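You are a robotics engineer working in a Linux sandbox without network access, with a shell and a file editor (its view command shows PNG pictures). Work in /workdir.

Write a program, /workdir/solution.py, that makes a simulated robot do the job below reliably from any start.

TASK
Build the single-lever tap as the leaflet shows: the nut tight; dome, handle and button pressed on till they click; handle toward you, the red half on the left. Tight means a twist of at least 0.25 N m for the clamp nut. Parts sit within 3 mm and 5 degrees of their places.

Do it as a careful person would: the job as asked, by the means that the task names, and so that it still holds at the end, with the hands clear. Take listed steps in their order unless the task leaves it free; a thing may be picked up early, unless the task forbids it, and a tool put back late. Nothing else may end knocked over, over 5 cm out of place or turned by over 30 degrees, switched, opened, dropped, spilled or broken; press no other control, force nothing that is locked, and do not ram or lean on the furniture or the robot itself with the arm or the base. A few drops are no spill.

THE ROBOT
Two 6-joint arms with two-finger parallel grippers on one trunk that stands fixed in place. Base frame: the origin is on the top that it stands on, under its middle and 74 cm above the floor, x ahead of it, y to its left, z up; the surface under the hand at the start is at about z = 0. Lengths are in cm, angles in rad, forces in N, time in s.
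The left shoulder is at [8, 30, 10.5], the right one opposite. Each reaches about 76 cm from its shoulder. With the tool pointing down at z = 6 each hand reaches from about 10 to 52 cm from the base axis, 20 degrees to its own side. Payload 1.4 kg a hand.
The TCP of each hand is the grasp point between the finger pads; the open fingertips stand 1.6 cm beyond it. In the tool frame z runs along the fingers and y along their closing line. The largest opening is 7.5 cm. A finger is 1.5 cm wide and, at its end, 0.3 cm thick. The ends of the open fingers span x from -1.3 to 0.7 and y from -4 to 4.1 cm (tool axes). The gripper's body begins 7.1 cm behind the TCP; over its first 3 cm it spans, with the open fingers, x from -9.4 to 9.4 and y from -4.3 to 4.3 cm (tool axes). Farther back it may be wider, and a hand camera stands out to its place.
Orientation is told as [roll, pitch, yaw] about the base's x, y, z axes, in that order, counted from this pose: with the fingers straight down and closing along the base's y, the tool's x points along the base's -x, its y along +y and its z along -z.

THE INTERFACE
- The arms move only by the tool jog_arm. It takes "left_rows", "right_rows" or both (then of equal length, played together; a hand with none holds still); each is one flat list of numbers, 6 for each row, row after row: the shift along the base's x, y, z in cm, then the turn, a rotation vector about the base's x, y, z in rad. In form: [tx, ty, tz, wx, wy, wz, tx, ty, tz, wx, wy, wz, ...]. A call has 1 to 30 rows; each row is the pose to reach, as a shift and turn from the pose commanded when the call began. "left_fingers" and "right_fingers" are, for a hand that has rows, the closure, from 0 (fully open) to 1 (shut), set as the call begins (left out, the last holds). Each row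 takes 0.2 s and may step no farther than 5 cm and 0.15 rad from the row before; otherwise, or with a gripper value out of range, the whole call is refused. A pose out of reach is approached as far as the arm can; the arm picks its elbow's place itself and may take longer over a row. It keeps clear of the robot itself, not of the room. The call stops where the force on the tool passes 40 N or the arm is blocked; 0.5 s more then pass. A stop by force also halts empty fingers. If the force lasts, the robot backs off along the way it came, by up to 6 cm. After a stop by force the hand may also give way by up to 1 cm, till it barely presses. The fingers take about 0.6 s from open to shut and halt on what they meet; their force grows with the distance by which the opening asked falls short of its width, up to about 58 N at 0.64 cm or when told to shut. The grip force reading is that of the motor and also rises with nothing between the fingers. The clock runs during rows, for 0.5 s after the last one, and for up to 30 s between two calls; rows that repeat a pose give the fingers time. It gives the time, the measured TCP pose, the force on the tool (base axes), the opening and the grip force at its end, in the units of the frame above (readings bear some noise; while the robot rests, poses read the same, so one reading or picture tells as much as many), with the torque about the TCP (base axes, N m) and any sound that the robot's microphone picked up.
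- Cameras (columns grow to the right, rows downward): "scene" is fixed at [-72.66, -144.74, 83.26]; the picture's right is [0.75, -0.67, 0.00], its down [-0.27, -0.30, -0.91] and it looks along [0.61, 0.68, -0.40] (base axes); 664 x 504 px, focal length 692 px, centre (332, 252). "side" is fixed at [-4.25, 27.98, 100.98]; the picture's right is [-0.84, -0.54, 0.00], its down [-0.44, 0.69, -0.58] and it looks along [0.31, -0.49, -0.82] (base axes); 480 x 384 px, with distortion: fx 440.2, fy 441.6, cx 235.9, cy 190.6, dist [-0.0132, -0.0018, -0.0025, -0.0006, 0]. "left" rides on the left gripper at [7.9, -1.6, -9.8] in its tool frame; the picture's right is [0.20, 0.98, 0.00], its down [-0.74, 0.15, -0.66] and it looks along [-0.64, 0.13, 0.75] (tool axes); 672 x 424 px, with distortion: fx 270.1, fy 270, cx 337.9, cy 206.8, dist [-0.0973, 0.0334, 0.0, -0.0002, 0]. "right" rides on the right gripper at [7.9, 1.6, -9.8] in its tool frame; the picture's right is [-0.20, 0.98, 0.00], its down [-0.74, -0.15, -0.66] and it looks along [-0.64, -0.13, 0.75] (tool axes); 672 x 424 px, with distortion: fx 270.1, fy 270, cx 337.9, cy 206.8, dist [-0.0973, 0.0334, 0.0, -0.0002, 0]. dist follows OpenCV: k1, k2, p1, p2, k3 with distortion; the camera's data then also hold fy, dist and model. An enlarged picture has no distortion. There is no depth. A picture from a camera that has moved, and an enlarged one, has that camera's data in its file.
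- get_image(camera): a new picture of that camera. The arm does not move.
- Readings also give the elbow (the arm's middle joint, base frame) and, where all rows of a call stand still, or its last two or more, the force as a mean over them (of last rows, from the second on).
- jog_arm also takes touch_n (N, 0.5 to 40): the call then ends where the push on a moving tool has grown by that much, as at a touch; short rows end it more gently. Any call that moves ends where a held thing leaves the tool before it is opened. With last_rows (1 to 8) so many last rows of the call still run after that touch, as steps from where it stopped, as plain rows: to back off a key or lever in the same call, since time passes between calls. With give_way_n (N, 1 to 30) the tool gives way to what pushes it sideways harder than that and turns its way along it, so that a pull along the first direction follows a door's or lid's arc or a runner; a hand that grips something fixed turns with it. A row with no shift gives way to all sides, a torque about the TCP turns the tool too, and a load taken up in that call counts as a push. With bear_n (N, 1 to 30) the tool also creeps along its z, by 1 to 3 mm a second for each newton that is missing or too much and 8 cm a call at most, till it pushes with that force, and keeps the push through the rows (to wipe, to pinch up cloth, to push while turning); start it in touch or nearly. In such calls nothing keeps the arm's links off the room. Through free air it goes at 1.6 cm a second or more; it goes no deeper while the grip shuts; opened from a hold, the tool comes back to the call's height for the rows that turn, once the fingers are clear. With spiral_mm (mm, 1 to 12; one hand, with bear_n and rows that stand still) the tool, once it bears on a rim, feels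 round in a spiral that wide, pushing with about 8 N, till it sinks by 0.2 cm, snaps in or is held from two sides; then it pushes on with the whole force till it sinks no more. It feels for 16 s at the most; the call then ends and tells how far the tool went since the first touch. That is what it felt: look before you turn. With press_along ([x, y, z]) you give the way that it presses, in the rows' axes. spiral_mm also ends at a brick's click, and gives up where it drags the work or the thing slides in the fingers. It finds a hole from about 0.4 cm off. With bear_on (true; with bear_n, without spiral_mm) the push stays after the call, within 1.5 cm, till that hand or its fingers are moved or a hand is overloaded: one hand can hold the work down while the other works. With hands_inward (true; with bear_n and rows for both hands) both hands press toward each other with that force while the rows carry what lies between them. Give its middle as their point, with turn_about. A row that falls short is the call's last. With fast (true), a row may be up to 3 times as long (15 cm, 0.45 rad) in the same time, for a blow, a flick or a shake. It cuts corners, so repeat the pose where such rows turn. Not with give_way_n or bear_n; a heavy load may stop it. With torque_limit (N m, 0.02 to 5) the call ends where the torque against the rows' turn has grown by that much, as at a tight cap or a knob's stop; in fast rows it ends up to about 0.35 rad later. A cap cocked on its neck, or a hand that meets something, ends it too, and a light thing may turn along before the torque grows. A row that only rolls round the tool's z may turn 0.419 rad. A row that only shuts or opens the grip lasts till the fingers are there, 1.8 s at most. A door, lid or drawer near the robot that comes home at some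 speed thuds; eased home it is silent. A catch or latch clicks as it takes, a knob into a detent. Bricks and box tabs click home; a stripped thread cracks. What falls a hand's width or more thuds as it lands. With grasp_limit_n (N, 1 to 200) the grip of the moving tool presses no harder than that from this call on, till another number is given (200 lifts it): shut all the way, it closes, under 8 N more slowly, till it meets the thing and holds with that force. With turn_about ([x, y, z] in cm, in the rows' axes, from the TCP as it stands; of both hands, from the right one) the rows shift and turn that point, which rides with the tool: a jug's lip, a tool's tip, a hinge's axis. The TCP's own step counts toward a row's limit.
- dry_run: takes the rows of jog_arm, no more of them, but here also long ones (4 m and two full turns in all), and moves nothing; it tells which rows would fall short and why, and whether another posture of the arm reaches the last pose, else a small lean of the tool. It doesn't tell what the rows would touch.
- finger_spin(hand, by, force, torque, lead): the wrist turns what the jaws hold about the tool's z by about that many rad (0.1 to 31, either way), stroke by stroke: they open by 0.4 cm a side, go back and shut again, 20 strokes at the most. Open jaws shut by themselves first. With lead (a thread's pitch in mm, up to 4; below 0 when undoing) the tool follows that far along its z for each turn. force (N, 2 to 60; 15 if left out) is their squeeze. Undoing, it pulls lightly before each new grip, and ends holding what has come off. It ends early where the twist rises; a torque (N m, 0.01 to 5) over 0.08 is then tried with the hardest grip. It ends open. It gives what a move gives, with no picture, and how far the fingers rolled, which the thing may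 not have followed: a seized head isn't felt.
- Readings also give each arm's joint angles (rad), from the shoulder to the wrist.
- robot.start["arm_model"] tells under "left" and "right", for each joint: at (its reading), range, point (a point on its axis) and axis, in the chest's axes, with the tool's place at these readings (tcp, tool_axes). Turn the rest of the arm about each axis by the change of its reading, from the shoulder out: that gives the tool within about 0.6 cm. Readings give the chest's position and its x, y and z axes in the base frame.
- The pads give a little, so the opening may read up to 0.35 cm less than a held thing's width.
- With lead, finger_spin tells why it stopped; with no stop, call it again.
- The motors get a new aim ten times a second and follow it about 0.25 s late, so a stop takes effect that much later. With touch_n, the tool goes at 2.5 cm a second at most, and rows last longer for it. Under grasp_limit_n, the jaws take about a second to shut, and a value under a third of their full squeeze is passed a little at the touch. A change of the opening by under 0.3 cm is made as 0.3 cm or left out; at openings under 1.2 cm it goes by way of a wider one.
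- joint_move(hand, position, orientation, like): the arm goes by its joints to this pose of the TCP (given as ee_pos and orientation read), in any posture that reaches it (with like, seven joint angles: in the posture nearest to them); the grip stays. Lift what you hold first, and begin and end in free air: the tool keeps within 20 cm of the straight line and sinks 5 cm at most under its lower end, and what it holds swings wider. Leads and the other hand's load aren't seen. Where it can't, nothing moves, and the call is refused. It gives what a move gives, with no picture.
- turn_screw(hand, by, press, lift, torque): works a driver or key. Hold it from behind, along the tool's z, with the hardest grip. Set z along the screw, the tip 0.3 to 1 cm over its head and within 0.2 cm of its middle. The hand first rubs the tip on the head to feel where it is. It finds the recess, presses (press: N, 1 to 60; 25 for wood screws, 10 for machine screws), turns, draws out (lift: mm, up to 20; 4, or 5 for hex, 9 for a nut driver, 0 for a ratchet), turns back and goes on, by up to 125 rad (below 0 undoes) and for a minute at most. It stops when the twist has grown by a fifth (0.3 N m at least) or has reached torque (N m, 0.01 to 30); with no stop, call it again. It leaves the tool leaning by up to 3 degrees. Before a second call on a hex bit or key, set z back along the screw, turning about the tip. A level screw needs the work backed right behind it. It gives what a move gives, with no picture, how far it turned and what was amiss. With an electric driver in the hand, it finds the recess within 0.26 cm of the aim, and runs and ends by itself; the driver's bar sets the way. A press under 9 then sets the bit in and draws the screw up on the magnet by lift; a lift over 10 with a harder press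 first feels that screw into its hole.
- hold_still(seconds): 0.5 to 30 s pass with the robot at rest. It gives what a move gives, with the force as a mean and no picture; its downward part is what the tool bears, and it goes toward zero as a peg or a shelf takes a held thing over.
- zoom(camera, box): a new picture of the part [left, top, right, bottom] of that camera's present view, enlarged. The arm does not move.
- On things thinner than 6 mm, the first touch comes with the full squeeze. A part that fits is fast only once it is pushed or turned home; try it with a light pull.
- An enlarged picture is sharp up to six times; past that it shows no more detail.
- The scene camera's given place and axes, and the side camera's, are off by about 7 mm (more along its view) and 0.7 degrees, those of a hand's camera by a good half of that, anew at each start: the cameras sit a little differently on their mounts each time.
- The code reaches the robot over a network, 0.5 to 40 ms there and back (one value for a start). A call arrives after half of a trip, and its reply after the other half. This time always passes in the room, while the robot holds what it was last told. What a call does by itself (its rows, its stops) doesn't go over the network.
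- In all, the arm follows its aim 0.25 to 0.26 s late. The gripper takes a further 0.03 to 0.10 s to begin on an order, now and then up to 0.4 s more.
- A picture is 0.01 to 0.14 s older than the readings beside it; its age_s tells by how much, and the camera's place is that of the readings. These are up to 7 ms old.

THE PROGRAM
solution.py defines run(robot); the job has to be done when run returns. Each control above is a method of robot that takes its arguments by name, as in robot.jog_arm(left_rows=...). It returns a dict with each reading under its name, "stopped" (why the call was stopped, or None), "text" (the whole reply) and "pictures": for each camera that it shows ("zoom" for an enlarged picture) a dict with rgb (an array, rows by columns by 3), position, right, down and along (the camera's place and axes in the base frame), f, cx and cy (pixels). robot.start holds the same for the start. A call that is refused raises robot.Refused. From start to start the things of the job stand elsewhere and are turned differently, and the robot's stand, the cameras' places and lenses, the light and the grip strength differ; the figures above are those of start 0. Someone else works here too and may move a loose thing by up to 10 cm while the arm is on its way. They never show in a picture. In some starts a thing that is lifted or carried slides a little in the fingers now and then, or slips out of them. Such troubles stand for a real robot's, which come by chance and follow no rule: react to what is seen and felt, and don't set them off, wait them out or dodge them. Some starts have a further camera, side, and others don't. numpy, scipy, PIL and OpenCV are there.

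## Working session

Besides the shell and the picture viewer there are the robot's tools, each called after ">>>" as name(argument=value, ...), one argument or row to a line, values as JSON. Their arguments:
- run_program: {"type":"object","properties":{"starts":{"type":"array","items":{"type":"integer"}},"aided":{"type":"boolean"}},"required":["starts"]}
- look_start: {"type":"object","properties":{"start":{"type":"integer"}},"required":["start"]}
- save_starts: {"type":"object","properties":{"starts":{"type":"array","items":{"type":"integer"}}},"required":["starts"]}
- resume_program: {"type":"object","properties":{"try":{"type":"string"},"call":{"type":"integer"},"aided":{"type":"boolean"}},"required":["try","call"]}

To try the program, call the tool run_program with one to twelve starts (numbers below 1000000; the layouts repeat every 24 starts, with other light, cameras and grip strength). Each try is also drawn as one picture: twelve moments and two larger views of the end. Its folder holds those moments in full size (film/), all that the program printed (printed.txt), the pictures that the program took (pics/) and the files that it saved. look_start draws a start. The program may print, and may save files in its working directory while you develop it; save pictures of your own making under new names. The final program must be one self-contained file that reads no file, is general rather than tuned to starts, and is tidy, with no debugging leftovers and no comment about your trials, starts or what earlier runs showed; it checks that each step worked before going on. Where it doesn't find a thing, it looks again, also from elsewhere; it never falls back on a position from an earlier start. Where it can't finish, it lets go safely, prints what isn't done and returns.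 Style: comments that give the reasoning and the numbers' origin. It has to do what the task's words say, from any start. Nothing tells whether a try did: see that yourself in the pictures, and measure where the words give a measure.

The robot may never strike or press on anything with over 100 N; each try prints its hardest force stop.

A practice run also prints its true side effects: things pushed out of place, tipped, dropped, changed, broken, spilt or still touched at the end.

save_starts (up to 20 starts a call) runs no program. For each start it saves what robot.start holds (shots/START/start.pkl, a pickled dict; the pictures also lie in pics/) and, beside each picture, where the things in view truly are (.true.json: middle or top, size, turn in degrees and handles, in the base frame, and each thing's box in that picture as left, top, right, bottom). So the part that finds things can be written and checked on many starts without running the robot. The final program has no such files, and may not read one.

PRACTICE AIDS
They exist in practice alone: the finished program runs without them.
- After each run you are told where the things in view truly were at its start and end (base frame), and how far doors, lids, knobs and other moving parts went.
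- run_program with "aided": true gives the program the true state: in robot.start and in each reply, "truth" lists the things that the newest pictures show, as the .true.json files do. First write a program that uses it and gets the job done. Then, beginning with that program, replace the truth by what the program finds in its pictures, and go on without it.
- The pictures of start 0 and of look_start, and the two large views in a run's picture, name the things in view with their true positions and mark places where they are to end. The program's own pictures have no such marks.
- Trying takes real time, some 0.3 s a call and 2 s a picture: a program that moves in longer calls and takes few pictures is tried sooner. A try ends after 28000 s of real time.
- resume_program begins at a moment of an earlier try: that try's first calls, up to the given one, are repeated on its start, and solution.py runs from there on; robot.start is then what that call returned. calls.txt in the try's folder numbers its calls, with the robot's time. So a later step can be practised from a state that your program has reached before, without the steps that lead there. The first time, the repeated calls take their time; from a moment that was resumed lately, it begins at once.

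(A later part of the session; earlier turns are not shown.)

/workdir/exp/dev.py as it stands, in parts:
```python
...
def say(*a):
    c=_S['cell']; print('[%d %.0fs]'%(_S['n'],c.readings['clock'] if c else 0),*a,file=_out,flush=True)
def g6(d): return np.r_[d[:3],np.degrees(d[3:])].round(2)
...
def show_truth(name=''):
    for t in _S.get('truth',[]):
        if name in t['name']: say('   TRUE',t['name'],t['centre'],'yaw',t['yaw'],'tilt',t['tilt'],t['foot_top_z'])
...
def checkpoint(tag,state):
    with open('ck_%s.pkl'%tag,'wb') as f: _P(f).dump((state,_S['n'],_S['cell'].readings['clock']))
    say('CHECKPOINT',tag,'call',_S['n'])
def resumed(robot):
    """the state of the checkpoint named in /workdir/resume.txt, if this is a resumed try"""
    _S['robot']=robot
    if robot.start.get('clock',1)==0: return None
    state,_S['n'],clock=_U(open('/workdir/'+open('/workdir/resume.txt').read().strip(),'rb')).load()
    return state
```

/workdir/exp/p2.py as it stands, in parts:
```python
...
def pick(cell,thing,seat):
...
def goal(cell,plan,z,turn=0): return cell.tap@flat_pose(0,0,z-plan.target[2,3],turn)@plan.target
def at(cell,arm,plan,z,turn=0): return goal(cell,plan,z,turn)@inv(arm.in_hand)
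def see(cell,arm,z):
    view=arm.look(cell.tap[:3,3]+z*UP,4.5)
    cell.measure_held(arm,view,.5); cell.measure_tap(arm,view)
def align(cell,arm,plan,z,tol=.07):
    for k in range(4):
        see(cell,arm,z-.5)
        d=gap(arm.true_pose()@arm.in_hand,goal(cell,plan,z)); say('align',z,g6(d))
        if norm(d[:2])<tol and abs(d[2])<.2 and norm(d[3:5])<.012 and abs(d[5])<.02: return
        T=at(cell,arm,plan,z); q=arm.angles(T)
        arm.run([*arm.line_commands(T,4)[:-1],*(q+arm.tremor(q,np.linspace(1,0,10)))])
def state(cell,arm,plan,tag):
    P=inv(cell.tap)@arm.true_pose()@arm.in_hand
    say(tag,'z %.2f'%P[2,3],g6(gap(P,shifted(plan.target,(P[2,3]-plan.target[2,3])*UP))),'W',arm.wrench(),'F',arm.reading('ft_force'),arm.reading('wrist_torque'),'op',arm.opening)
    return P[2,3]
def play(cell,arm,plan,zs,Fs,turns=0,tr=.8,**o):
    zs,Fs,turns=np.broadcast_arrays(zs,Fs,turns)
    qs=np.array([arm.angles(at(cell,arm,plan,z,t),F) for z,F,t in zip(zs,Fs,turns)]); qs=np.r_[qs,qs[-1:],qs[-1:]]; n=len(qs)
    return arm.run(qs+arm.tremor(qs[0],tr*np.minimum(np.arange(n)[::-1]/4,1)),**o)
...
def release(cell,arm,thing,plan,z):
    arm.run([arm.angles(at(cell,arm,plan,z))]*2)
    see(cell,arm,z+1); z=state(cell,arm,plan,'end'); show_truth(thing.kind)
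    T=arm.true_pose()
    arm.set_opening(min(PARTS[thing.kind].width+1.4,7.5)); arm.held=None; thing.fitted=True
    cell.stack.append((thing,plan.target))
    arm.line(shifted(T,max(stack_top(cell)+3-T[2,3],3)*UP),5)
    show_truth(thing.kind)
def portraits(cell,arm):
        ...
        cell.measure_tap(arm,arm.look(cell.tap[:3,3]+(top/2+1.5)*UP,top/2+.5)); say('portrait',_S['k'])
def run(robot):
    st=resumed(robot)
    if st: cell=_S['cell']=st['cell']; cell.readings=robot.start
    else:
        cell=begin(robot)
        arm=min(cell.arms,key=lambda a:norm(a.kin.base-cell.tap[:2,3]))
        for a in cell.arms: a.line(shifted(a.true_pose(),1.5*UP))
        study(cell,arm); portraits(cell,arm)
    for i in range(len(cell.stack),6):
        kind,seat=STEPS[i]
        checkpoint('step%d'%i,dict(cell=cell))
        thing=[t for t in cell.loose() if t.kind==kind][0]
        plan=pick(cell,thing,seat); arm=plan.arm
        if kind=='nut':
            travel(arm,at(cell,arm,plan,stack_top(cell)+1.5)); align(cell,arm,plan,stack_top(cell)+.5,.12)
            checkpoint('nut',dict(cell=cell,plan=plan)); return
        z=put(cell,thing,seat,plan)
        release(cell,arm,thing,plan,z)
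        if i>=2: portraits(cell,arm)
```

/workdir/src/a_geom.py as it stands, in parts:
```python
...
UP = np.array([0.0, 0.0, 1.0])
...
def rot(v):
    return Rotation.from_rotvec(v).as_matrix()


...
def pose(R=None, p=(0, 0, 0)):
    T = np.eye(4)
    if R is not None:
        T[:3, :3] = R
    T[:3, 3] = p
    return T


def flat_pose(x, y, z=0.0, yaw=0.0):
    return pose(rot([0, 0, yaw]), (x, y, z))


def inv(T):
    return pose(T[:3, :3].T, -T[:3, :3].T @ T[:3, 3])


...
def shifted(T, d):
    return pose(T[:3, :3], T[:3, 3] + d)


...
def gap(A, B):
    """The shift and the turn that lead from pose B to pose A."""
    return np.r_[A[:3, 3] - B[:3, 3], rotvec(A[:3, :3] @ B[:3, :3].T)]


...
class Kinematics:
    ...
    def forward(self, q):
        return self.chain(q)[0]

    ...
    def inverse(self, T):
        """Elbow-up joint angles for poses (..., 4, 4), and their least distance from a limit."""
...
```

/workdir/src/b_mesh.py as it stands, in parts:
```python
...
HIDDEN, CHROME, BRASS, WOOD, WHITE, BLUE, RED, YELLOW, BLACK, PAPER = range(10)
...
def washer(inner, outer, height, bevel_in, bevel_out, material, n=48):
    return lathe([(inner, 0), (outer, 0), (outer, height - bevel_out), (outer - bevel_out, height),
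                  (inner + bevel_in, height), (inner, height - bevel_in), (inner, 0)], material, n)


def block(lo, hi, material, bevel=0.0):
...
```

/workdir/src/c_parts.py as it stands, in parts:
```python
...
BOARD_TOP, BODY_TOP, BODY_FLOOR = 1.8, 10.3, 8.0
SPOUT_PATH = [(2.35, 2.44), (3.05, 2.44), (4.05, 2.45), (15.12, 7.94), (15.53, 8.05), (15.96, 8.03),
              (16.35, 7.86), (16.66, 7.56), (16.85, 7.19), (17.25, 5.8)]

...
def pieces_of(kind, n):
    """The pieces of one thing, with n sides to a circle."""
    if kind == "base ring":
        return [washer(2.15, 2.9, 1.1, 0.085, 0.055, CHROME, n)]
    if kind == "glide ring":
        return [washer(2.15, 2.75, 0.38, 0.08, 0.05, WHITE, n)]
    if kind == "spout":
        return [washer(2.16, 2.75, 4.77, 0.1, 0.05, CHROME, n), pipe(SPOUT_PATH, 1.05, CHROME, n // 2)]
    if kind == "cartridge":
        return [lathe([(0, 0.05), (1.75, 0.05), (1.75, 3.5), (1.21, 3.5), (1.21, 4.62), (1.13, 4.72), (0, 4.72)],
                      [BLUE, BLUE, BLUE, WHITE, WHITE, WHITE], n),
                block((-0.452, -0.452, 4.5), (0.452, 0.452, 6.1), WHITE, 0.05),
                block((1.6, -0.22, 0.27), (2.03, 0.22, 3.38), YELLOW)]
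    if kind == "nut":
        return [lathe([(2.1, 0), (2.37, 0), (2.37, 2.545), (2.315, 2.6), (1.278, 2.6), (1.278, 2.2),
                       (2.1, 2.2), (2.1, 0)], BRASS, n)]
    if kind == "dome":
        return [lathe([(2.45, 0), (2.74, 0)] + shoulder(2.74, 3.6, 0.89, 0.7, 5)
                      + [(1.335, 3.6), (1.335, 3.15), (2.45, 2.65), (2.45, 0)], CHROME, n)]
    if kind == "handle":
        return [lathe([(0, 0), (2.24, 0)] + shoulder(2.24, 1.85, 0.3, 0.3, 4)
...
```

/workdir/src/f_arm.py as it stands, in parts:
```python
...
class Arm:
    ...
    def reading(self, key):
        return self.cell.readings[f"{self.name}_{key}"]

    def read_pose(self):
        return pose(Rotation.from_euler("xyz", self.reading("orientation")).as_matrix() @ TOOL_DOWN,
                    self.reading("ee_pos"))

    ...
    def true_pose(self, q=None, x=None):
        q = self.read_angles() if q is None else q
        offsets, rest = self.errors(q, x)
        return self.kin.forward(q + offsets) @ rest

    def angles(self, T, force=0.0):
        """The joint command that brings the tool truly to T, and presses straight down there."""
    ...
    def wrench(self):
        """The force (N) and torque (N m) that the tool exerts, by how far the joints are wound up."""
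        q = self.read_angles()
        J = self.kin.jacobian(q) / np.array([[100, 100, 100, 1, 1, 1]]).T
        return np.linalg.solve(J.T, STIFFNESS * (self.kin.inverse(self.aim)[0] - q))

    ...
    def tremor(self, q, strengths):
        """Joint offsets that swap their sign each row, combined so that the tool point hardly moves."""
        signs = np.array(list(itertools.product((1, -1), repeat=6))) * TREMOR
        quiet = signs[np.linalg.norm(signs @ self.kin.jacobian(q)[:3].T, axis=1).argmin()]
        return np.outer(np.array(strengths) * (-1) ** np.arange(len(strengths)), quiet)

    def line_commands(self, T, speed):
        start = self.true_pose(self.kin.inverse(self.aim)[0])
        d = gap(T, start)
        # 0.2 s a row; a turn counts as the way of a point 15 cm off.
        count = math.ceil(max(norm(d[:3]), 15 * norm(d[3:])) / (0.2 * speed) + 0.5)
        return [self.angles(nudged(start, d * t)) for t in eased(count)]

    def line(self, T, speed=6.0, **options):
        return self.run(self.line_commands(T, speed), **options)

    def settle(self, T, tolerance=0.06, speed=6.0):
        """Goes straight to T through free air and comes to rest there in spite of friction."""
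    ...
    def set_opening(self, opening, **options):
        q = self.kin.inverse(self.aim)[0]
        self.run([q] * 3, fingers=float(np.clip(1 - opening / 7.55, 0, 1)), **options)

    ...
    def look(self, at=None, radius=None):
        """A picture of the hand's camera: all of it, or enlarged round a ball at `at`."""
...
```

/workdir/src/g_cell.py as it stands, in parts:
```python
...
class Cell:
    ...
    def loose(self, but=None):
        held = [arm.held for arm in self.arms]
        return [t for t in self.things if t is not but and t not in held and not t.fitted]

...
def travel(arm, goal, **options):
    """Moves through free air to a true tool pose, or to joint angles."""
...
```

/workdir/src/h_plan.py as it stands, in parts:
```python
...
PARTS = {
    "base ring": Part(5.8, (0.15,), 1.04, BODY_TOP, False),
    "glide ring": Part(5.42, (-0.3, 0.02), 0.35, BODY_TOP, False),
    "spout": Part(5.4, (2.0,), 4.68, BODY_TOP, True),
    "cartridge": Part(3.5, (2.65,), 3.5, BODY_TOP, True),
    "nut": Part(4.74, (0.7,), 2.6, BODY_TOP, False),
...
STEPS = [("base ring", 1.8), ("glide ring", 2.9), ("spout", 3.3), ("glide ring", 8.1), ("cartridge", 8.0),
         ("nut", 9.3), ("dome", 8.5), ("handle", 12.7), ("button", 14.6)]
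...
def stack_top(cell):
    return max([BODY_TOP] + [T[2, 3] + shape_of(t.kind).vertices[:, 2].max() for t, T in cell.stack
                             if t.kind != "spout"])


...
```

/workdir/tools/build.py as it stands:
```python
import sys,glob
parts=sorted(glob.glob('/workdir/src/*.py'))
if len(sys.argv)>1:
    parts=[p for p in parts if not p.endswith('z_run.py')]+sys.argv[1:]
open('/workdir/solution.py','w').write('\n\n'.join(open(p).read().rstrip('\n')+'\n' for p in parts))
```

View /tmp/m.png

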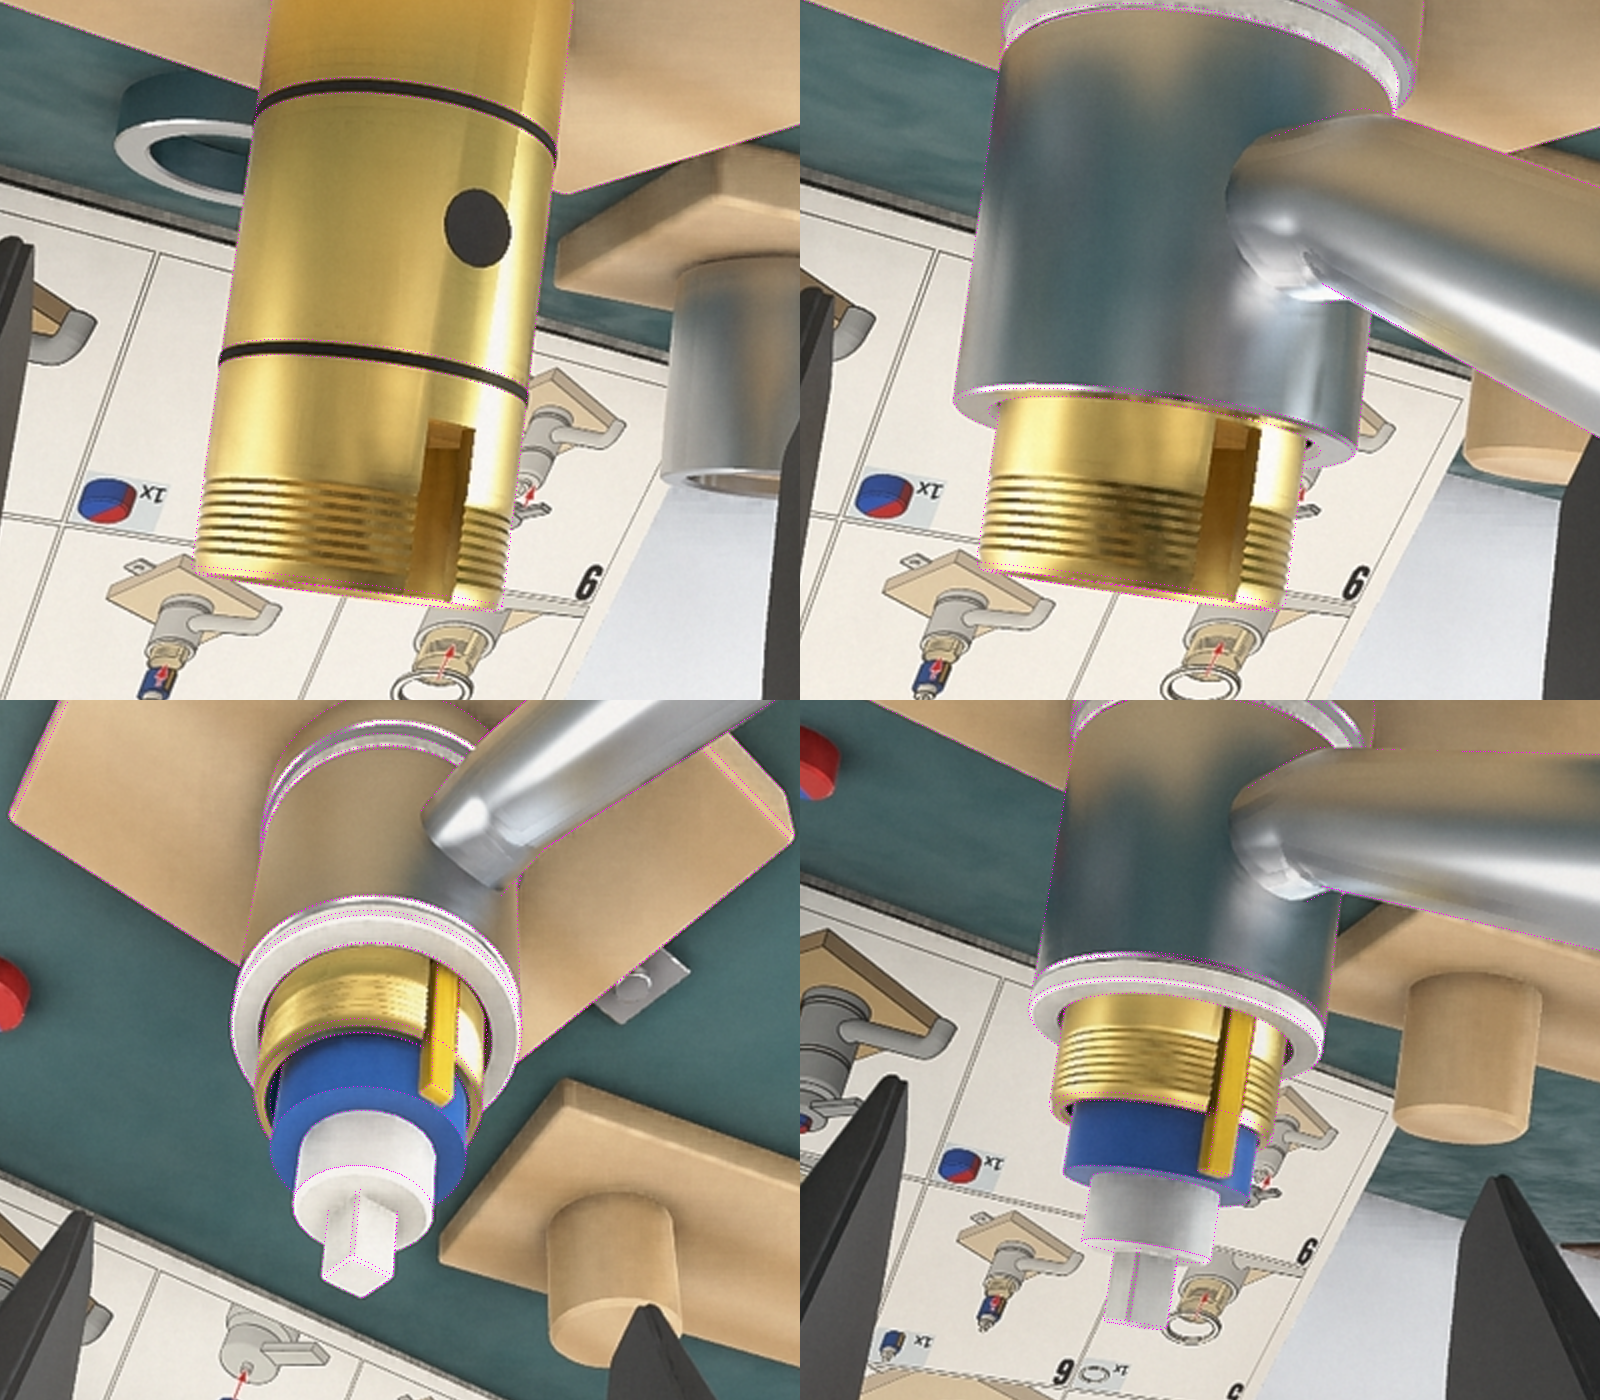

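```bash
cd /workdir; python - <<'E'
p='/workdir/src/c_parts.py'; s=open(p).read()
s=s.replace("washer(2.15, 2.75, 0.38, 0.08, 0.05, WHITE, n)","washer(2.15, 2.765, 0.41, 0.08, 0.05, WHITE, n)")
s=s.replace("washer(2.16, 2.75, 4.77, 0.1, 0.05, CHROME, n)","washer(2.17, 2.75, 4.76, 0.1, 0.05, CHROME, n)")
s=s.replace("""SPOUT_PATH = [(2.35, 2.44), (3.05, 2.44), (4.05, 2.45), (15.12, 7.94), (15.53, 8.05), (15.96, 8.03),
              (16.35, 7.86), (16.66, 7.56), (16.85, 7.19), (17.25, 5.8)]""","""SPOUT_PATH = [(2.3, 2.35), (3.0, 2.35), (4.0, 2.36), (15.05, 7.85), (15.46, 7.96), (15.89, 7.94),
              (16.28, 7.77), (16.59, 7.47), (16.78, 7.1), (17.18, 5.71)]""")
s=s.replace("""[(0, 0.05), (1.75, 0.05), (1.75, 3.5), (1.21, 3.5), (1.21, 4.62), (1.13, 4.72), (0, 4.72)],
                      [BLUE, BLUE, BLUE, WHITE, WHITE, WHITE], n),
                block((-0.452, -0.452, 4.5), (0.452, 0.452, 6.1), WHITE, 0.05),
                block((1.6, -0.22, 0.27), (2.03, 0.22, 3.38), YELLOW)]""","""[(0, 0), (1.74, 0), (1.74, 3.4), (1.2, 3.4), (1.2, 4.6), (0, 4.6)],
                      [BLUE, BLUE, BLUE, WHITE, WHITE], n),
                block((-0.45, -0.45, 4.4), (0.45, 0.45, 6.0), WHITE, 0.05),
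                block((1.6, -0.25, 0.2), (2.01, 0.25, 3.27), YELLOW)]""")
open(p,'w').write(s)
s=open('exp/p2.py').read()
s=s.replace("""        arm.run([*arm.line_commands(T,4)[:-1],*(q+arm.tremor(q,np.linspace(1,0,10)))])
""","""        arm.run([*arm.line_commands(T,4)[:-1],*(q+arm.tremor(q,np.linspace(1,0,10)))]); arm.aim=arm.read_pose()
""")
open('exp/p2.py','w').write(s)
open('exp/p3.py','w').write('''def run(robot):
    st=resumed(robot); cell=_S['cell']=st['cell']; cell.readings=robot.start; plan=st['plan']; arm=plan.arm
    align(cell,arm,plan,14.5,.1)
    align(cell,arm,plan,11.8)
    play(cell,arm,plan,np.linspace(11.8,10.3,10),0); z=state(cell,arm,plan,'down'); see(cell,arm,z); show_truth('nut')
    for F in (2,4,6,8):
        play(cell,arm,plan,[z]*4,F); z=state(cell,arm,plan,'push %d'%F)
    see(cell,arm,z);z=state(cell,arm,plan,'seen'); show_truth('nut')
    ts=np.linspace(-2.5,2.5,21); say('margins',[(t,round(float(arm.kin.inverse(at(cell,arm,plan,z,t))[1]),2)) for t in ts.round(2).tolist()])
    checkpoint('nut2',dict(cell=cell,plan=plan))
    t=0
    for stroke in range(6):
        lo=-1.0
        while t>lo+.01:
            to=max(t-.5,lo); play(cell,arm,plan,z,5,np.linspace(t,to,5)[1:],tr=0); t=to
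            P=inv(cell.tap)@arm.true_pose()@arm.in_hand; z=P[2,3]
            say('turn',round(t,2),'z %.2f'%z,g6(gap(P,inv(cell.tap)@goal(cell,plan,z,t))),'W',arm.wrench(),arm.reading('wrist_torque'))
            if abs(gap(P,inv(cell.tap)@goal(cell,plan,z,t))[5])>.08: break
        arm.run([arm.angles(at(cell,arm,plan,z,t))]*2)
        arm.look(); show_truth('nut')
        arm.set_opening(5.8)
        if t>lo+.01: break
        play(cell,arm,plan,z,0,np.linspace(t,1.0,12)[1:],tr=0); t=1.0
        play(cell,arm,plan,[z]*5,0,t)
        arm.set_opening(0); say('op',arm.opening)
    arm.line(shifted(arm.true_pose(),6*UP))
''')
E
echo runs/011_start9/ck_nut.pkl > resume.txt; python tools/build.py exp/dev.py exp/p2.py exp/p3.py
```

```text
(no output)
```

>>> resume_program(
  try="011_start9",
  call=173,
  aided=true,
)

```text
start 9: the program ran to its end; ended at 445 s after 75 calls; force stops 0; side effects: tap nut is still touched; picture: runs/012_start9/film.png
truly, at the start (base frame, cm): base ring middle [46.7, 13.2, 0.6], turned -161.0 degrees; glide ring middle [41.0, 53.4, 1.8], turned -12.0 degrees; tap spout middle [55.7, 31.9, 5.8], turned 152.0 degrees; glide ring middle [39.0, 44.6, 1.8], turned -12.0 degrees; tap cartridge middle [22.3, 28.7, 3.0], turned 20.0 degrees; clamp nut middle [22.6, -4.4, 1.3], turned -67.0 degrees; dome cover middle [35.4, -0.6, 1.8], turned 173.0 degrees; tap handle middle [27.7, 8.6, 1.7], turned 68.0 degrees; red and blue button middle [41.0, 7.1, 0.5], turned -89.0 degrees; ribbed board middle [40.0, 49.0, 0.8], turned -102.0 degrees; single-lever tap leaflet middle [60.5, 1.7, 13.3], turned -135.0 degrees; peg board middle [55.2, 30.9, 2.9], turned -118.0 degrees
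truly, at the end (base frame, cm): base ring middle [36.4, 19.5, 2.3], turned -180.0 degrees; glide ring middle [36.5, 19.4, 3.1], turned -61.0 degrees; tap spout middle [30.9, 24.7, 7.7], turned -133.0 degrees; glide ring middle [36.5, 19.5, 8.3], turned -42.0 degrees; tap cartridge middle [36.3, 19.6, 11.0], turned -135.0 degrees; clamp nut middle [36.4, 19.4, 10.7], turned 72.0 degrees; dome cover middle [35.4, -0.6, 1.8], turned 173.0 degrees; tap handle middle [27.7, 8.6, 1.7], turned 68.0 degrees; red and blue button middle [41.0, 7.1, 0.5], turned -89.0 degrees; peg board middle [55.0, 31.0, 2.9], turned -119.0 degrees; single-lever tap leaflet middle [60.5, 1.7, 13.3], turned -135.0 degrees; ribbed board middle [40.1, 48.8, 0.8], turned -100.0 degrees
```

```bash
cd /workdir; d=$(ls -d runs/*/ | tail -1); echo $d; cut -c1-260 $d/out.txt
```

```text
runs/012_start9/
[174 315s]    fit nut score 0.94 n 372 surprise 0 [ 0.   -0.    0.   -0.01 -0.01 -0.05] o1
[174 315s]    fit tap score 0.71 n 583 surprise 2 [ 0.01 -0.    0.01 -0.08 -0.02 -0.01] o2
[174 315s] align 14.5 [-0.08 -0.03 -0.05  0.31  0.25 -0.02]
[175 315s]    fit nut score 0.87 n 213 surprise 0 [-0.01  0.    0.   -0.01 -0.01  0.02] o3
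[175 315s]    fit tap score 0.70 n 1043 surprise 1 [-0.01  0.    0.01 -0.01  0.01 -0.07] o4
[175 315s] align 11.8 [-0.08 -0.03  2.65  0.3   0.23  0.07]
[177 319s]    fit nut score 0.92 n 372 surprise 0 [ 0.    0.   -0.    0.04  0.01  0.01] o5
[177 319s]    fit tap score 0.79 n 820 surprise 1 [-0.01 -0.03 -0.01  0.09  0.09  0.01] o6
[177 319s] align 11.8 [-0.15  0.03 -0.09  0.15  0.23  0.03]
[179 322s]    fit nut score 0.92 n 371 surprise 0 [-0.   -0.    0.    0.01  0.    0.02] o7
[179 322s]    fit tap score 0.77 n 836 surprise 1 [ 0.04 -0.    0.02  0.01 -0.07  0.  ] o8
[179 322s] align 11.8 [-0.01 -0.09 -0.01 -0.3  -0.14  0.07]
[181 325s]    fit nut score 0.93 n 371 surprise 0 [-0.   -0.    0.   -0.02 -0.    0.01] o9
[181 325s]    fit tap score 0.79 n 820 surprise 2 [-0.03  0.05 -0.02  0.06  0.07  0.02] o10
[181 325s] align 11.8 [-0.1   0.09 -0.04  0.05  0.22  0.03]
[183 331s] down z 10.34 [ 0.   -0.01  0.   -0.09 -0.08 -0.27] W [-0.7   0.44 -0.72 -0.13 -0.22  0.02] F [2.1, -0.6, 1.2] [-0.02, 0.08, -0.04] op 4.62
[184 331s]    fit nut score 0.84 n 371 surprise 0 [ 0.01  0.   -0.    0.04 -0.   -0.  ] o11
[184 331s]    fit tap score 0.77 n 727 surprise 1 [-0.01 -0.05  0.02 -0.1  -0.04 -0.09] o12
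[184 331s]    TRUE clamp nut [36.4, 19.5, 11.6] yaw -15.0 tilt 0 [10.3, 12.9]
[185 333s] push 2 z 9.97 [ 0.02  0.04  0.    0.18 -0.65 -0.2 ] W [-2.33  1.4  -1.28 -0.3  -0.51 -0.01] F [1.6, -0.7, -0.5] [-0.03, -0.01, -0.03] op 4.62
[186 335s] push 4 z 9.60 [ 0.04 -0.02  0.    0.17 -0.44 -0.14] W [-0.91 -0.06 -2.11  0.03 -0.05  0.04] F [0.4, -0.5, -1.4] [0.09, -0.13, 0.02] op 4.62
[187 337s] push 6 z 9.56 [ 0.03  0.04  0.    0.08 -0.29 -0.27] W [-1.92  0.95 -7.1  -0.24 -0.54  0.01] F [-0.2, -0.1, 5.3] [0.06, 0.05, -0.01] op 4.62
[188 339s] push 8 z 9.54 [ 0.07  0.03  0.    0.08 -0.28 -0.28] W [-1.44  0.42 -8.96 -0.14 -0.41  0.03] F [0.0, 0.0, 7.5] [0.08, 0.13, 0.0] op 4.62
[189 339s]    fit nut score 0.79 n 372 surprise 0 [-0.01  0.    0.    0.03  0.09 -0.03] o13
[189 339s]    fit tap score 0.76 n 830 surprise 6 [-0.09  0.04 -0.1  -0.12  0.23 -0.11] o14
[189 339s] seen z 9.65 [-0.    0.03  0.   -0.12 -0.28 -0.2 ] W [-1.44  0.42 -8.96 -0.14 -0.41  0.03] F [0.0, 0.0, 7.5] [0.08, 0.13, 0.0] op 4.62
[189 339s]    TRUE clamp nut [36.4, 19.4, 10.9] yaw -15.0 tilt 0 [9.6, 12.2]
[189 339s] margins [(-2.5, -0.43), (-2.25, -0.19), (-2.0, 0.06), (-1.75, 0.16), (-1.5, 0.26), (-1.25, 0.36), (-1.0, 0.45), (-0.75, 0.52), (-0.5, 0.57), (-0.25, 0.6), (0.0, 0.6), (0.25, 0.58), (0.5, 0.53), (0.75, 0.46), (1.0, 0.38), (1.25, 0.28), (1.5, 0.17), (
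[189 339s] CHECKPOINT nut2 call 189
[190 341s] turn -0.5 z 9.59 [ 0.02 -0.01  0.   -0.01  0.1   0.  ] W [ 2.67 -0.22 -3.44  0.15  0.75 -0.1 ] [0.29, -0.06, 0.05]
[191 343s] turn -1.0 z 9.56 [ 0.02 -0.02  0.    0.08  0.1  -0.04] W [ 1.21 -0.85 -4.13  0.23  0.34 -0.02] [0.06, -0.2, 0.03]
[193 344s]    TRUE clamp nut [36.4, 19.4, 10.9] yaw -72.0 tilt 0 [9.6, 12.2]
[197 354s] op 4.62
[198 355s] turn 0.5 z 9.63 [-0.01 -0.1   0.   -0.51 -0.32  0.21] W [-2.41  2.7  -7.21 -0.63 -0.74 -0.24] [0.03, 0.03, 0.03]
[199 357s] turn 0.0 z 9.58 [-0.06 -0.12  0.   -0.27 -0.14 -0.03] W [-1.77  0.85 -5.61 -0.23 -0.42 -0.02] [0.28, 0.12, 0.01]
[200 359s] turn -0.5 z 9.56 [-0.1  -0.04  0.   -0.27  0.3   0.13] W [ 2.55 -0.12 -3.15  0.14  0.76 -0.1 ] [0.26, 0.08, 0.02]
[201 360s] turn -1.0 z 9.54 [-0.09  0.01  0.    0.02  0.36 -0.1 ] W [ 1.8  -0.49 -3.61  0.22  0.52 -0.06] [0.03, -0.22, 0.0]
[203 361s]    TRUE clamp nut [36.4, 19.4, 10.9] yaw 173.0 tilt 0 [9.6, 12.2]
[207 372s] op 4.66
[208 373s] turn 0.5 z 9.62 [-0.05 -0.17  0.   -0.65 -0.22  0.59] W [-2.48  2.89 -7.18 -0.67 -0.74 -0.32] [-0.15, 0.01, 0.03]
[209 375s] turn 0.0 z 9.62 [-0.14 -0.11  0.   -0.53  0.02  0.18] W [-0.72  1.74 -5.35 -0.38 -0.15 -0.12] [-0.16, -0.07, 0.05]
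[210 377s] turn -0.5 z 9.59 [-0.17 -0.04  0.   -0.38  0.34  0.17] W [ 2.37  0.56 -3.15  0.01  0.73 -0.14] [-0.15, 0.0, 0.06]
[211 378s] turn -1.0 z 9.58 [-0.16  0.05  0.   -0.02  0.25 -0.39] W [-0.27  0.66 -4.97 -0.09 -0.05  0.04] [-0.01, -0.5, 0.03]
[213 379s]    TRUE clamp nut [36.4, 19.4, 10.8] yaw 58.0 tilt 0 [9.5, 12.1]
[217 389s] op 4.66
[218 391s] turn 0.5 z 9.66 [-0.07 -0.08  0.   -0.43 -0.15  0.65] W [-2.6   3.13 -7.39 -0.69 -0.81 -0.34] [-0.08, 0.11, 0.05]
[219 393s] turn 0.0 z 9.63 [-0.08 -0.07  0.   -0.26 -0.01  0.61] W [-0.57  1.39 -5.2  -0.28 -0.13 -0.17] [-0.34, -0.06, 0.03]
[220 395s] turn -0.5 z 9.61 [-0.13 -0.03  0.   -0.16  0.31  0.2 ] W [ 1.59  0.16 -3.67  0.08  0.5  -0.1 ] [0.07, 0.0, 0.06]
[221 396s] turn -1.0 z 9.58 [-0.11  0.05  0.    0.07  0.33  0.11] W [ 1.95 -0.03 -3.5   0.15  0.56 -0.12] [0.0, -0.27, 0.05]
[223 397s]    TRUE clamp nut [36.4, 19.4, 10.8] yaw -57.0 tilt 0 [9.5, 12.1]
[227 407s] op 4.66
[228 409s] turn 0.5 z 9.58 [-0.06 -0.16  0.   -0.74 -0.4   0.28] W [-2.67  3.32 -6.81 -0.77 -0.75 -0.29] [-0.11, 0.11, 0.05]
[229 411s] turn 0.0 z 9.56 [-0.1  -0.11  0.   -0.47 -0.16  0.43] W [-1.74  2.34 -6.01 -0.53 -0.46 -0.18] [0.23, 0.15, 0.05]
[230 413s] turn -0.5 z 9.53 [-0.14 -0.05  0.   -0.42  0.29 -0.04] W [ 2.19  0.46 -3.29  0.01  0.68 -0.09] [0.2, 0.0, 0.02]
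[231 414s] turn -1.0 z 9.53 [-0.13  0.04  0.   -0.08  0.4  -0.35] W [ 1.95 -0.07 -3.71  0.14  0.55 -0.04] [0.24, -0.28, 0.01]
[233 415s]    TRUE clamp nut [36.4, 19.4, 10.7] yaw -171.0 tilt 0 [9.4, 12.0]
[237 425s] op 4.66
[238 427s] turn 0.5 z 9.56 [-0.04 -0.19  0.   -0.47 -0.24  0.69] W [-3.39  2.52 -7.28 -0.6  -0.96 -0.31] [0.01, 0.15, 0.09]
[239 429s] turn 0.0 z 9.53 [-0.11 -0.09  0.   -0.27 -0.15  0.14] W [-2.68  1.92 -6.38 -0.46 -0.7  -0.1 ] [0.06, 0.02, 0.02]
[240 431s] turn -0.5 z 9.53 [-0.16 -0.04  0.   -0.28  0.41  0.24] W [ 2.26  0.2  -3.33  0.09  0.69 -0.13] [-0.1, 0.09, 0.01]
[241 432s] turn -1.0 z 9.52 [-0.16  0.05  0.    0.01  0.47  0.03] W [ 2.44 -0.05 -3.26  0.19  0.7  -0.14] [0.0, -0.29, 0.06]
[243 433s]    TRUE clamp nut [36.4, 19.4, 10.7] yaw 74.0 tilt 0 [9.4, 12.0]
[247 443s] op 4.66
```

```bash
cd /workdir; cat > exp/p3.py <<'E'
def run(robot):
    st=resumed(robot); cell=_S['cell']=st['cell']; cell.readings=robot.start; plan=st['plan']; arm=plan.arm; _S['n']=247
    z=9.52; t=1.0; arm.aim=arm.kin.forward(arm.angles(at(cell,arm,plan,z,t)))
    done=False
    for stroke in range(5):
        lo=-1.6
        while t>lo+.01:
            to=max(t-.2,lo); arm.run([arm.angles(at(cell,arm,plan,z,u),3) for u in np.linspace(t,to,4)[1:]]); t=to
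            P=inv(cell.tap)@arm.true_pose()@arm.in_hand; d=gap(P,inv(cell.tap)@goal(cell,plan,z,t))
            say('turn',round(t,2),g6(d),'Wz %.2f'%arm.wrench()[5],arm.reading('wrist_torque'))
            if d[5]>.035: done=True; break
        if done: break
        arm.look(); show_truth('nut')
        arm.set_opening(5.8)
        arm.run([arm.angles(at(cell,arm,plan,z,u)) for u in np.linspace(t,1.6,12)[1:]]); t=1.6
        arm.set_opening(0); say('op',arm.opening)
    checkpoint('tight',dict(cell=cell,plan=plan,t=t,z=z))
    for k in range(14):
        to=t-.03; arm.run([arm.angles(at(cell,arm,plan,z,to),3)]*2); t=to
        P=inv(cell.tap)@arm.true_pose()@arm.in_hand; d=gap(P,inv(cell.tap)@goal(cell,plan,z,t))
        say('turn',round(t,2),g6(d),'Wz %.2f'%arm.wrench()[5],arm.reading('wrist_torque'))
        if k%3==0: arm.look(); show_truth('nut')
    arm.set_opening(6.2)
    arm.line(shifted(arm.true_pose(),6*UP))
E
echo runs/012_start9/ck_nut2.pkl > resume.txt; python tools/build.py exp/dev.py exp/p2.py exp/p3.py
```

```text
(no output)
```

>>> resume_program(
  try="012_start9",
  call=247,
  aided=true,
)

```text
start 9: the program ran to its end; ended at 529 s after 72 calls; force stops 0; side effects: none; picture: runs/013_start9/film.png
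truly, at the start (base frame, cm): base ring middle [46.7, 13.2, 0.6], turned -161.0 degrees; glide ring middle [41.0, 53.4, 1.8], turned -12.0 degrees; tap spout middle [55.7, 31.9, 5.8], turned 152.0 degrees; glide ring middle [39.0, 44.6, 1.8], turned -12.0 degrees; tap cartridge middle [22.3, 28.7, 3.0], turned 20.0 degrees; clamp nut middle [22.6, -4.4, 1.3], turned -67.0 degrees; dome cover middle [35.4, -0.6, 1.8], turned 173.0 degrees; tap handle middle [27.7, 8.6, 1.7], turned 68.0 degrees; red and blue button middle [41.0, 7.1, 0.5], turned -89.0 degrees; ribbed board middle [40.0, 49.0, 0.8], turned -102.0 degrees; single-lever tap leaflet middle [60.5, 1.7, 13.3], turned -135.0 degrees; peg board middle [55.2, 30.9, 2.9], turned -118.0 degrees
truly, at the end (base frame, cm): base ring middle [36.4, 19.5, 2.3], turned -180.0 degrees; glide ring middle [36.5, 19.4, 3.1], turned -61.0 degrees; tap spout middle [30.9, 24.7, 7.7], turned -133.0 degrees; glide ring middle [36.5, 19.5, 8.3], turned -42.0 degrees; tap cartridge middle [36.3, 19.6, 11.0], turned -135.0 degrees; clamp nut middle [36.4, 19.4, 10.5], turned -40.0 degrees; dome cover middle [35.4, -0.6, 1.8], turned 173.0 degrees; tap handle middle [27.7, 8.6, 1.7], turned 68.0 degrees; red and blue button middle [41.0, 7.1, 0.5], turned -89.0 degrees; peg board middle [55.0, 31.0, 2.9], turned -119.0 degrees; single-lever tap leaflet middle [60.5, 1.7, 13.3], turned -135.0 degrees; ribbed board middle [40.1, 48.8, 0.8], turned -100.0 degrees
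```

```bash
cd /workdir; d=$(ls -d runs/*/ | tail -1); echo $d; cut -c1-200 $d/out.txt; head -3 $d/calls.txt
```

```text
runs/013_start9/
[248 444s] turn 0.8 [-0.1  -0.12  0.08 -0.56 -0.44  0.84] Wz -0.82 [0.14, 0.31, 0.06]
[249 446s] turn 0.6 [-0.04 -0.22  0.03 -0.37 -0.28  1.21] Wz -0.56 [-0.31, -0.4, 0.08]
[250 447s] turn 0.4 [-0.1  -0.17  0.01 -0.51 -0.14  0.74] Wz -0.32 [-0.37, -0.2, 0.07]
[251 448s] turn 0.2 [-0.16 -0.12  0.   -0.36 -0.21  0.77] Wz -0.35 [-0.51, -0.15, 0.06]
[252 449s] turn 0.0 [-0.15 -0.12 -0.01 -0.42  0.01  0.77] Wz -0.23 [-0.22, -0.06, 0.08]
[253 450s] turn -0.2 [-0.17 -0.09 -0.02 -0.32  0.22  0.13] Wz -0.06 [0.01, 0.22, 0.07]
[254 451s] turn -0.4 [-0.18 -0.08 -0.03 -0.16  0.5   0.28] Wz -0.08 [0.21, 0.02, 0.05]
[255 452s] turn -0.6 [-0.19 -0.03 -0.02  0.02  0.61  0.33] Wz -0.12 [-0.01, 0.43, 0.09]
[256 454s] turn -0.8 [-0.18  0.03 -0.04  0.13  0.66  0.51] Wz -0.25 [0.04, 0.47, 0.01]
[257 455s] turn -1.0 [-0.19  0.05 -0.08  0.31  0.66  0.14] Wz -0.15 [-0.16, -0.2, 0.07]
[258 456s] turn -1.2 [-0.16  0.09 -0.06  0.41  0.3  -0.02] Wz 0.02 [-0.17, -0.34, 0.04]
[259 457s] turn -1.4 [-0.13  0.12 -0.08  0.68  0.32 -0.29] Wz 0.16 [-0.13, -0.38, 0.08]
[260 458s] turn -1.6 [-0.1   0.17 -0.05  0.76  0.18  0.41] Wz -0.03 [0.14, 0.47, 0.02]
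[261 458s]    TRUE clamp nut [36.4, 19.4, 10.6] yaw -75.0 tilt 0 [9.3, 11.9]
[265 469s] op 4.62
[266 470s] turn 1.4 [ 0.05 -0.13  0.23 -0.24 -1.09  0.06] Wz -1.07 [0.25, 0.5, 0.06]
[267 471s] turn 1.2 [ 0.03 -0.18  0.21 -0.3  -1.02 -0.09] Wz -0.92 [0.06, 0.16, 0.09]
[268 472s] turn 1.0 [ 0.02 -0.24  0.2  -0.55 -0.97  0.74] Wz -1.09 [-0.22, 0.0, 0.03]
[269 474s] turn 0.8 [-0.02 -0.25  0.19 -0.9  -0.7   0.12] Wz -0.60 [-0.18, -0.01, 0.07]
[270 475s] turn 0.6 [-0.07 -0.26  0.2  -0.95 -0.51  0.32] Wz -0.51 [-0.2, -0.19, 0.07]
[271 476s] turn 0.4 [-0.11 -0.23  0.17 -0.81 -0.34  0.29] Wz -0.37 [-0.09, -0.12, 0.13]
[272 477s] turn 0.2 [-0.14 -0.18  0.17 -0.85 -0.26  0.73] Wz -0.41 [-0.22, -0.1, 0.02]
[273 478s] turn 0.0 [-0.17 -0.16  0.18 -0.81 -0.05  0.22] Wz -0.20 [-0.11, -0.13, 0.06]
[274 479s] turn -0.2 [-0.2  -0.16  0.15 -0.75  0.01  0.2 ] Wz -0.15 [0.1, -0.14, 0.01]
[275 481s] turn -0.4 [-0.24 -0.06  0.15 -0.66  0.56  0.06] Wz -0.14 [0.05, 0.12, 0.11]
[276 482s] turn -0.6 [-0.22 -0.04  0.13 -0.4   0.96 -0.19] Wz -0.12 [0.3, -0.05, 0.08]
[277 483s] turn -0.8 [-0.22  0.02  0.12 -0.21  0.84  0.42] Wz -0.29 [0.03, 0.19, 0.04]
[278 484s] turn -1.0 [-0.21  0.05  0.14 -0.17  0.74 -0.26] Wz -0.11 [0.07, -0.48, 0.04]
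[279 485s] turn -1.2 [-0.17  0.1   0.08  0.32  0.64 -0.09] Wz -0.05 [-0.02, -0.49, 0.03]
[280 486s] turn -1.4 [-0.16  0.13  0.08  0.38  0.54 -0.39] Wz 0.08 [-0.25, -0.91, 0.12]
[281 488s] turn -1.6 [-0.1   0.19  0.09  0.85  0.58  0.06] Wz 0.03 [0.11, -0.04, 0.02]
[282 488s]    TRUE clamp nut [36.4, 19.4, 10.5] yaw 101.0 tilt 0 [9.2, 11.8]
[286 498s] op 4.62
[287 499s] turn 1.4 [ 0.1  -0.2   0.23 -0.39 -1.1   1.35] Wz -1.47 [-0.26, -0.85, 0.03]
[288 500s] turn 1.2 [ 0.01 -0.21  0.24 -0.67 -0.98  0.18] Wz -1.02 [0.23, 0.58, 0.1]
[289 502s] turn 1.0 [-0.05 -0.21  0.21 -0.79 -0.89  0.58] Wz -1.07 [-0.44, -0.61, 0.07]
[290 503s] turn 0.8 [-0.08 -0.28  0.22 -1.07 -0.68  0.18] Wz -0.69 [0.24, 0.36, 0.09]
[291 504s] turn 0.6 [-0.08 -0.29  0.21 -0.92 -0.41  0.39] Wz -0.49 [0.05, 0.1, -0.04]
[292 505s] turn 0.4 [-0.12 -0.28  0.18 -0.91 -0.29  0.52] Wz -0.41 [0.03, -0.11, 0.07]
[293 506s] turn 0.2 [-0.18 -0.25  0.19 -0.89 -0.04  0.28] Wz -0.25 [0.13, -0.03, 0.08]
[294 507s] turn 0.0 [-0.22 -0.2   0.22 -0.96  0.33  0.24] Wz -0.16 [0.14, -0.18, 0.09]
[295 509s] turn -0.2 [-0.28 -0.12  0.16 -0.86  0.53  0.05] Wz -0.13 [0.15, -0.25, 0.09]
[296 510s] turn -0.4 [-0.29 -0.12  0.14 -0.58  0.7  -0.04] Wz -0.07 [0.36, -0.35, 0.08]
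[297 511s] turn -0.6 [-0.32 -0.04  0.17 -0.33  0.9   1.25] Wz -0.40 [0.41, -0.38, 0.23]
[298 512s] turn -0.8 [-0.36  0.03  0.13  0.51  0.94  3.56] Wz -0.85 [0.32, -0.36, 0.64]
[298 512s] CHECKPOINT tight call 298
[299 513s] turn -0.83 [-0.37  0.05  0.12  0.6   0.67  4.1 ] Wz -0.91 [0.19, 0.12, 0.65]
[300 513s]    TRUE clamp nut [36.4, 19.4, 10.5] yaw -32.0 tilt 0 [9.2, 11.8]
[301 514s] turn -0.86 [-0.37  0.06  0.11  0.66  0.77  4.4 ] Wz -1.03 [0.18, 0.14, 0.73]
[302 515s] turn -0.89 [-0.38  0.07  0.11  0.92  0.77  4.45] Wz -0.98 [0.32, 0.04, 0.82]
[303 516s] turn -0.92 [-0.4   0.08  0.09  1.01  0.78  4.95] Wz -1.11 [0.49, -0.53, 0.93]
[304 516s]    TRUE clamp nut [36.4, 19.4, 10.5] yaw -36.0 tilt 0 [9.2, 11.8]
[305 517s] turn -0.95 [-0.39  0.1   0.09  1.13  0.49  5.3 ] Wz -1.10 [0.39, -0.05, 0.9]
[306 518s] turn -0.98 [-0.41  0.11  0.1   1.16  0.69  5.96] Wz -1.36 [0.25, 0.26, 1.0]
[307 519s] turn -1.01 [-0.42  0.14  0.09  1.27  0.4   5.68] Wz -1.17 [0.35, -0.07, 1.02]
[308 519s]    TRUE clamp nut [36.4, 19.4, 10.5] yaw -38.0 tilt 0 [9.2, 11.8]
[309 520s] turn -1.04 [-0.45  0.16  0.09  1.38  0.64  6.16] Wz -1.38 [0.36, 0.1, 1.1]
[310 521s] turn -1.07 [-0.51  0.21  0.1   1.56  0.95  5.49] Wz -1.29 [0.29, 0.03, 1.0]
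[311 522s] turn -1.1 [-0.56  0.28  0.09  2.02  0.81  4.78] Wz -0.87 [0.16, 0.01, 0.84]
[312 522s]    TRUE clamp nut [36.4, 19.4, 10.5] yaw -40.0 tilt 0 [9.2, 11.8]
[313 523s] turn -1.13 [-0.62  0.35  0.1   2.06  1.03  4.04] Wz -0.76 [0.02, 0.04, 0.74]
[314 524s] turn -1.16 [-0.64  0.39  0.09  2.44  1.31  4.74] Wz -1.01 [0.05, 0.16, 0.79]
[315 525s] turn -1.19 [-0.67  0.44  0.09  2.63  1.22  4.93] Wz -0.99 [-0.04, 0.41, 0.73]
[316 525s]    TRUE clamp nut [36.4, 19.4, 10.5] yaw -40.0 tilt 0 [9.2, 11.8]
[317 526s] turn -1.22 [-0.71  0.47  0.07  2.78  1.15  5.3 ] Wz -1.06 [0.0, 0.51, 0.83]
1 1.1 s jog_arm
2 2.0 s jog_arm
3 5.8 s jog_arm
```

```bash
cd /workdir; tail -2 runs/013_start9/calls.txt; cat > exp/p3.py <<'E'
def run(robot):
    st=resumed(robot); cell=_S['cell']=st['cell']; cell.readings=robot.start; plan=st['plan']; arm=plan.arm; _S['n']=319
    thing=arm.held; arm.held=None; thing.fitted=True; cell.stack.append((thing,flat_pose(0,0,9.2))); arm.aim=arm.read_pose()
    cell.stack[2]=(cell.stack[2][0],pose(rot([0,.031,.028]),(-.07,0,3.37)))
    arm.settle(shifted(arm.true_pose(),1*UP),.2)
    portraits(cell,arm)
    for i in range(6,9):
        kind,seat=STEPS[i]
        checkpoint('step%d'%i,dict(cell=cell))
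        thing=[t for t in cell.loose() if t.kind==kind][0]
        plan=pick(cell,thing,seat); arm=plan.arm; part=PARTS[kind]; top=stack_top(cell)
        travel(arm,at(cell,arm,plan,top+1.5))
        if top>part.entry+.1: align(cell,arm,plan,top+.5,.15)
        align(cell,arm,plan,part.entry+.4); checkpoint('over%d'%i,dict(cell=cell,plan=plan))
        z=state(cell,arm,plan,'before')
        play(cell,arm,plan,np.r_[np.linspace(z,part.entry-.1,5),[part.entry-.1]*6],np.r_[[0]*5,1,2,3,4,4,4]); z=state(cell,arm,plan,'engaged?')
        see(cell,arm,z); show_truth(kind)
        for k in range(5):
            play(cell,arm,plan,np.linspace(z,z-.8,5),0); z0=z; z=state(cell,arm,plan,'down')
            if z>z0-.4: break
        see(cell,arm,z); z=state(cell,arm,plan,'seen'); show_truth(kind)
        for F in (5,8,12,16,20,25,30):
            n=len(cell.sounds); play(cell,arm,plan,[z]*3,F,tr=.5); state(cell,arm,plan,'push %d'%F)
            if len(cell.sounds)>n: break
        see(cell,arm,z); show_truth(kind)
        play(cell,arm,plan,[seat]*4,np.linspace(F,0,4),tr=0); z=state(cell,arm,plan,'eased')
        release(cell,arm,thing,plan,z)
        portraits(cell,arm)
E
echo runs/013_start9/ck_tight.pkl > resume.txt; python tools/build.py exp/dev.py exp/p2.py exp/p3.py
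```

```text
318 527.0 s jog_arm
319 528.8 s jog_arm
```

>>> resume_program(
  try="013_start9",
  call=319,
  aided=true,
)

```text
start 9: the program ran to its end; ended at 768 s after 135 calls; force stops 0; side effects: tap handle is still touched; picture: runs/014_start9/film.png
truly, at the start (base frame, cm): base ring middle [46.7, 13.2, 0.6], turned -161.0 degrees; glide ring middle [41.0, 53.4, 1.8], turned -12.0 degrees; tap spout middle [55.7, 31.9, 5.8], turned 152.0 degrees; glide ring middle [39.0, 44.6, 1.8], turned -12.0 degrees; tap cartridge middle [22.3, 28.7, 3.0], turned 20.0 degrees; clamp nut middle [22.6, -4.4, 1.3], turned -67.0 degrees; dome cover middle [35.4, -0.6, 1.8], turned 173.0 degrees; tap handle middle [27.7, 8.6, 1.7], turned 68.0 degrees; red and blue button middle [41.0, 7.1, 0.5], turned -89.0 degrees; ribbed board middle [40.0, 49.0, 0.8], turned -102.0 degrees; single-lever tap leaflet middle [60.5, 1.7, 13.3], turned -135.0 degrees; peg board middle [55.2, 30.9, 2.9], turned -118.0 degrees
truly, at the end (base frame, cm): base ring middle [36.4, 19.5, 2.3], turned -180.0 degrees; glide ring middle [36.5, 19.4, 3.1], turned -61.0 degrees; tap spout middle [30.9, 24.7, 7.7], turned -133.0 degrees; glide ring middle [36.5, 19.5, 8.3], turned -42.0 degrees; tap cartridge middle [36.3, 19.6, 11.0], turned -135.0 degrees; clamp nut middle [36.4, 19.4, 10.5], turned -40.0 degrees; dome cover middle [36.4, 19.4, 10.4], turned -151.0 degrees; tap handle middle [34.0, 21.4, 14.4], turned -128.0 degrees; red and blue button middle [36.4, 19.5, 15.2], turned -135.0 degrees; peg board middle [55.0, 31.0, 2.9], turned -119.0 degrees; ribbed board middle [40.1, 48.8, 0.8], turned -100.0 degrees; single-lever tap leaflet middle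 [60.5, 1.7, 13.3], turned -135.0 degrees
```

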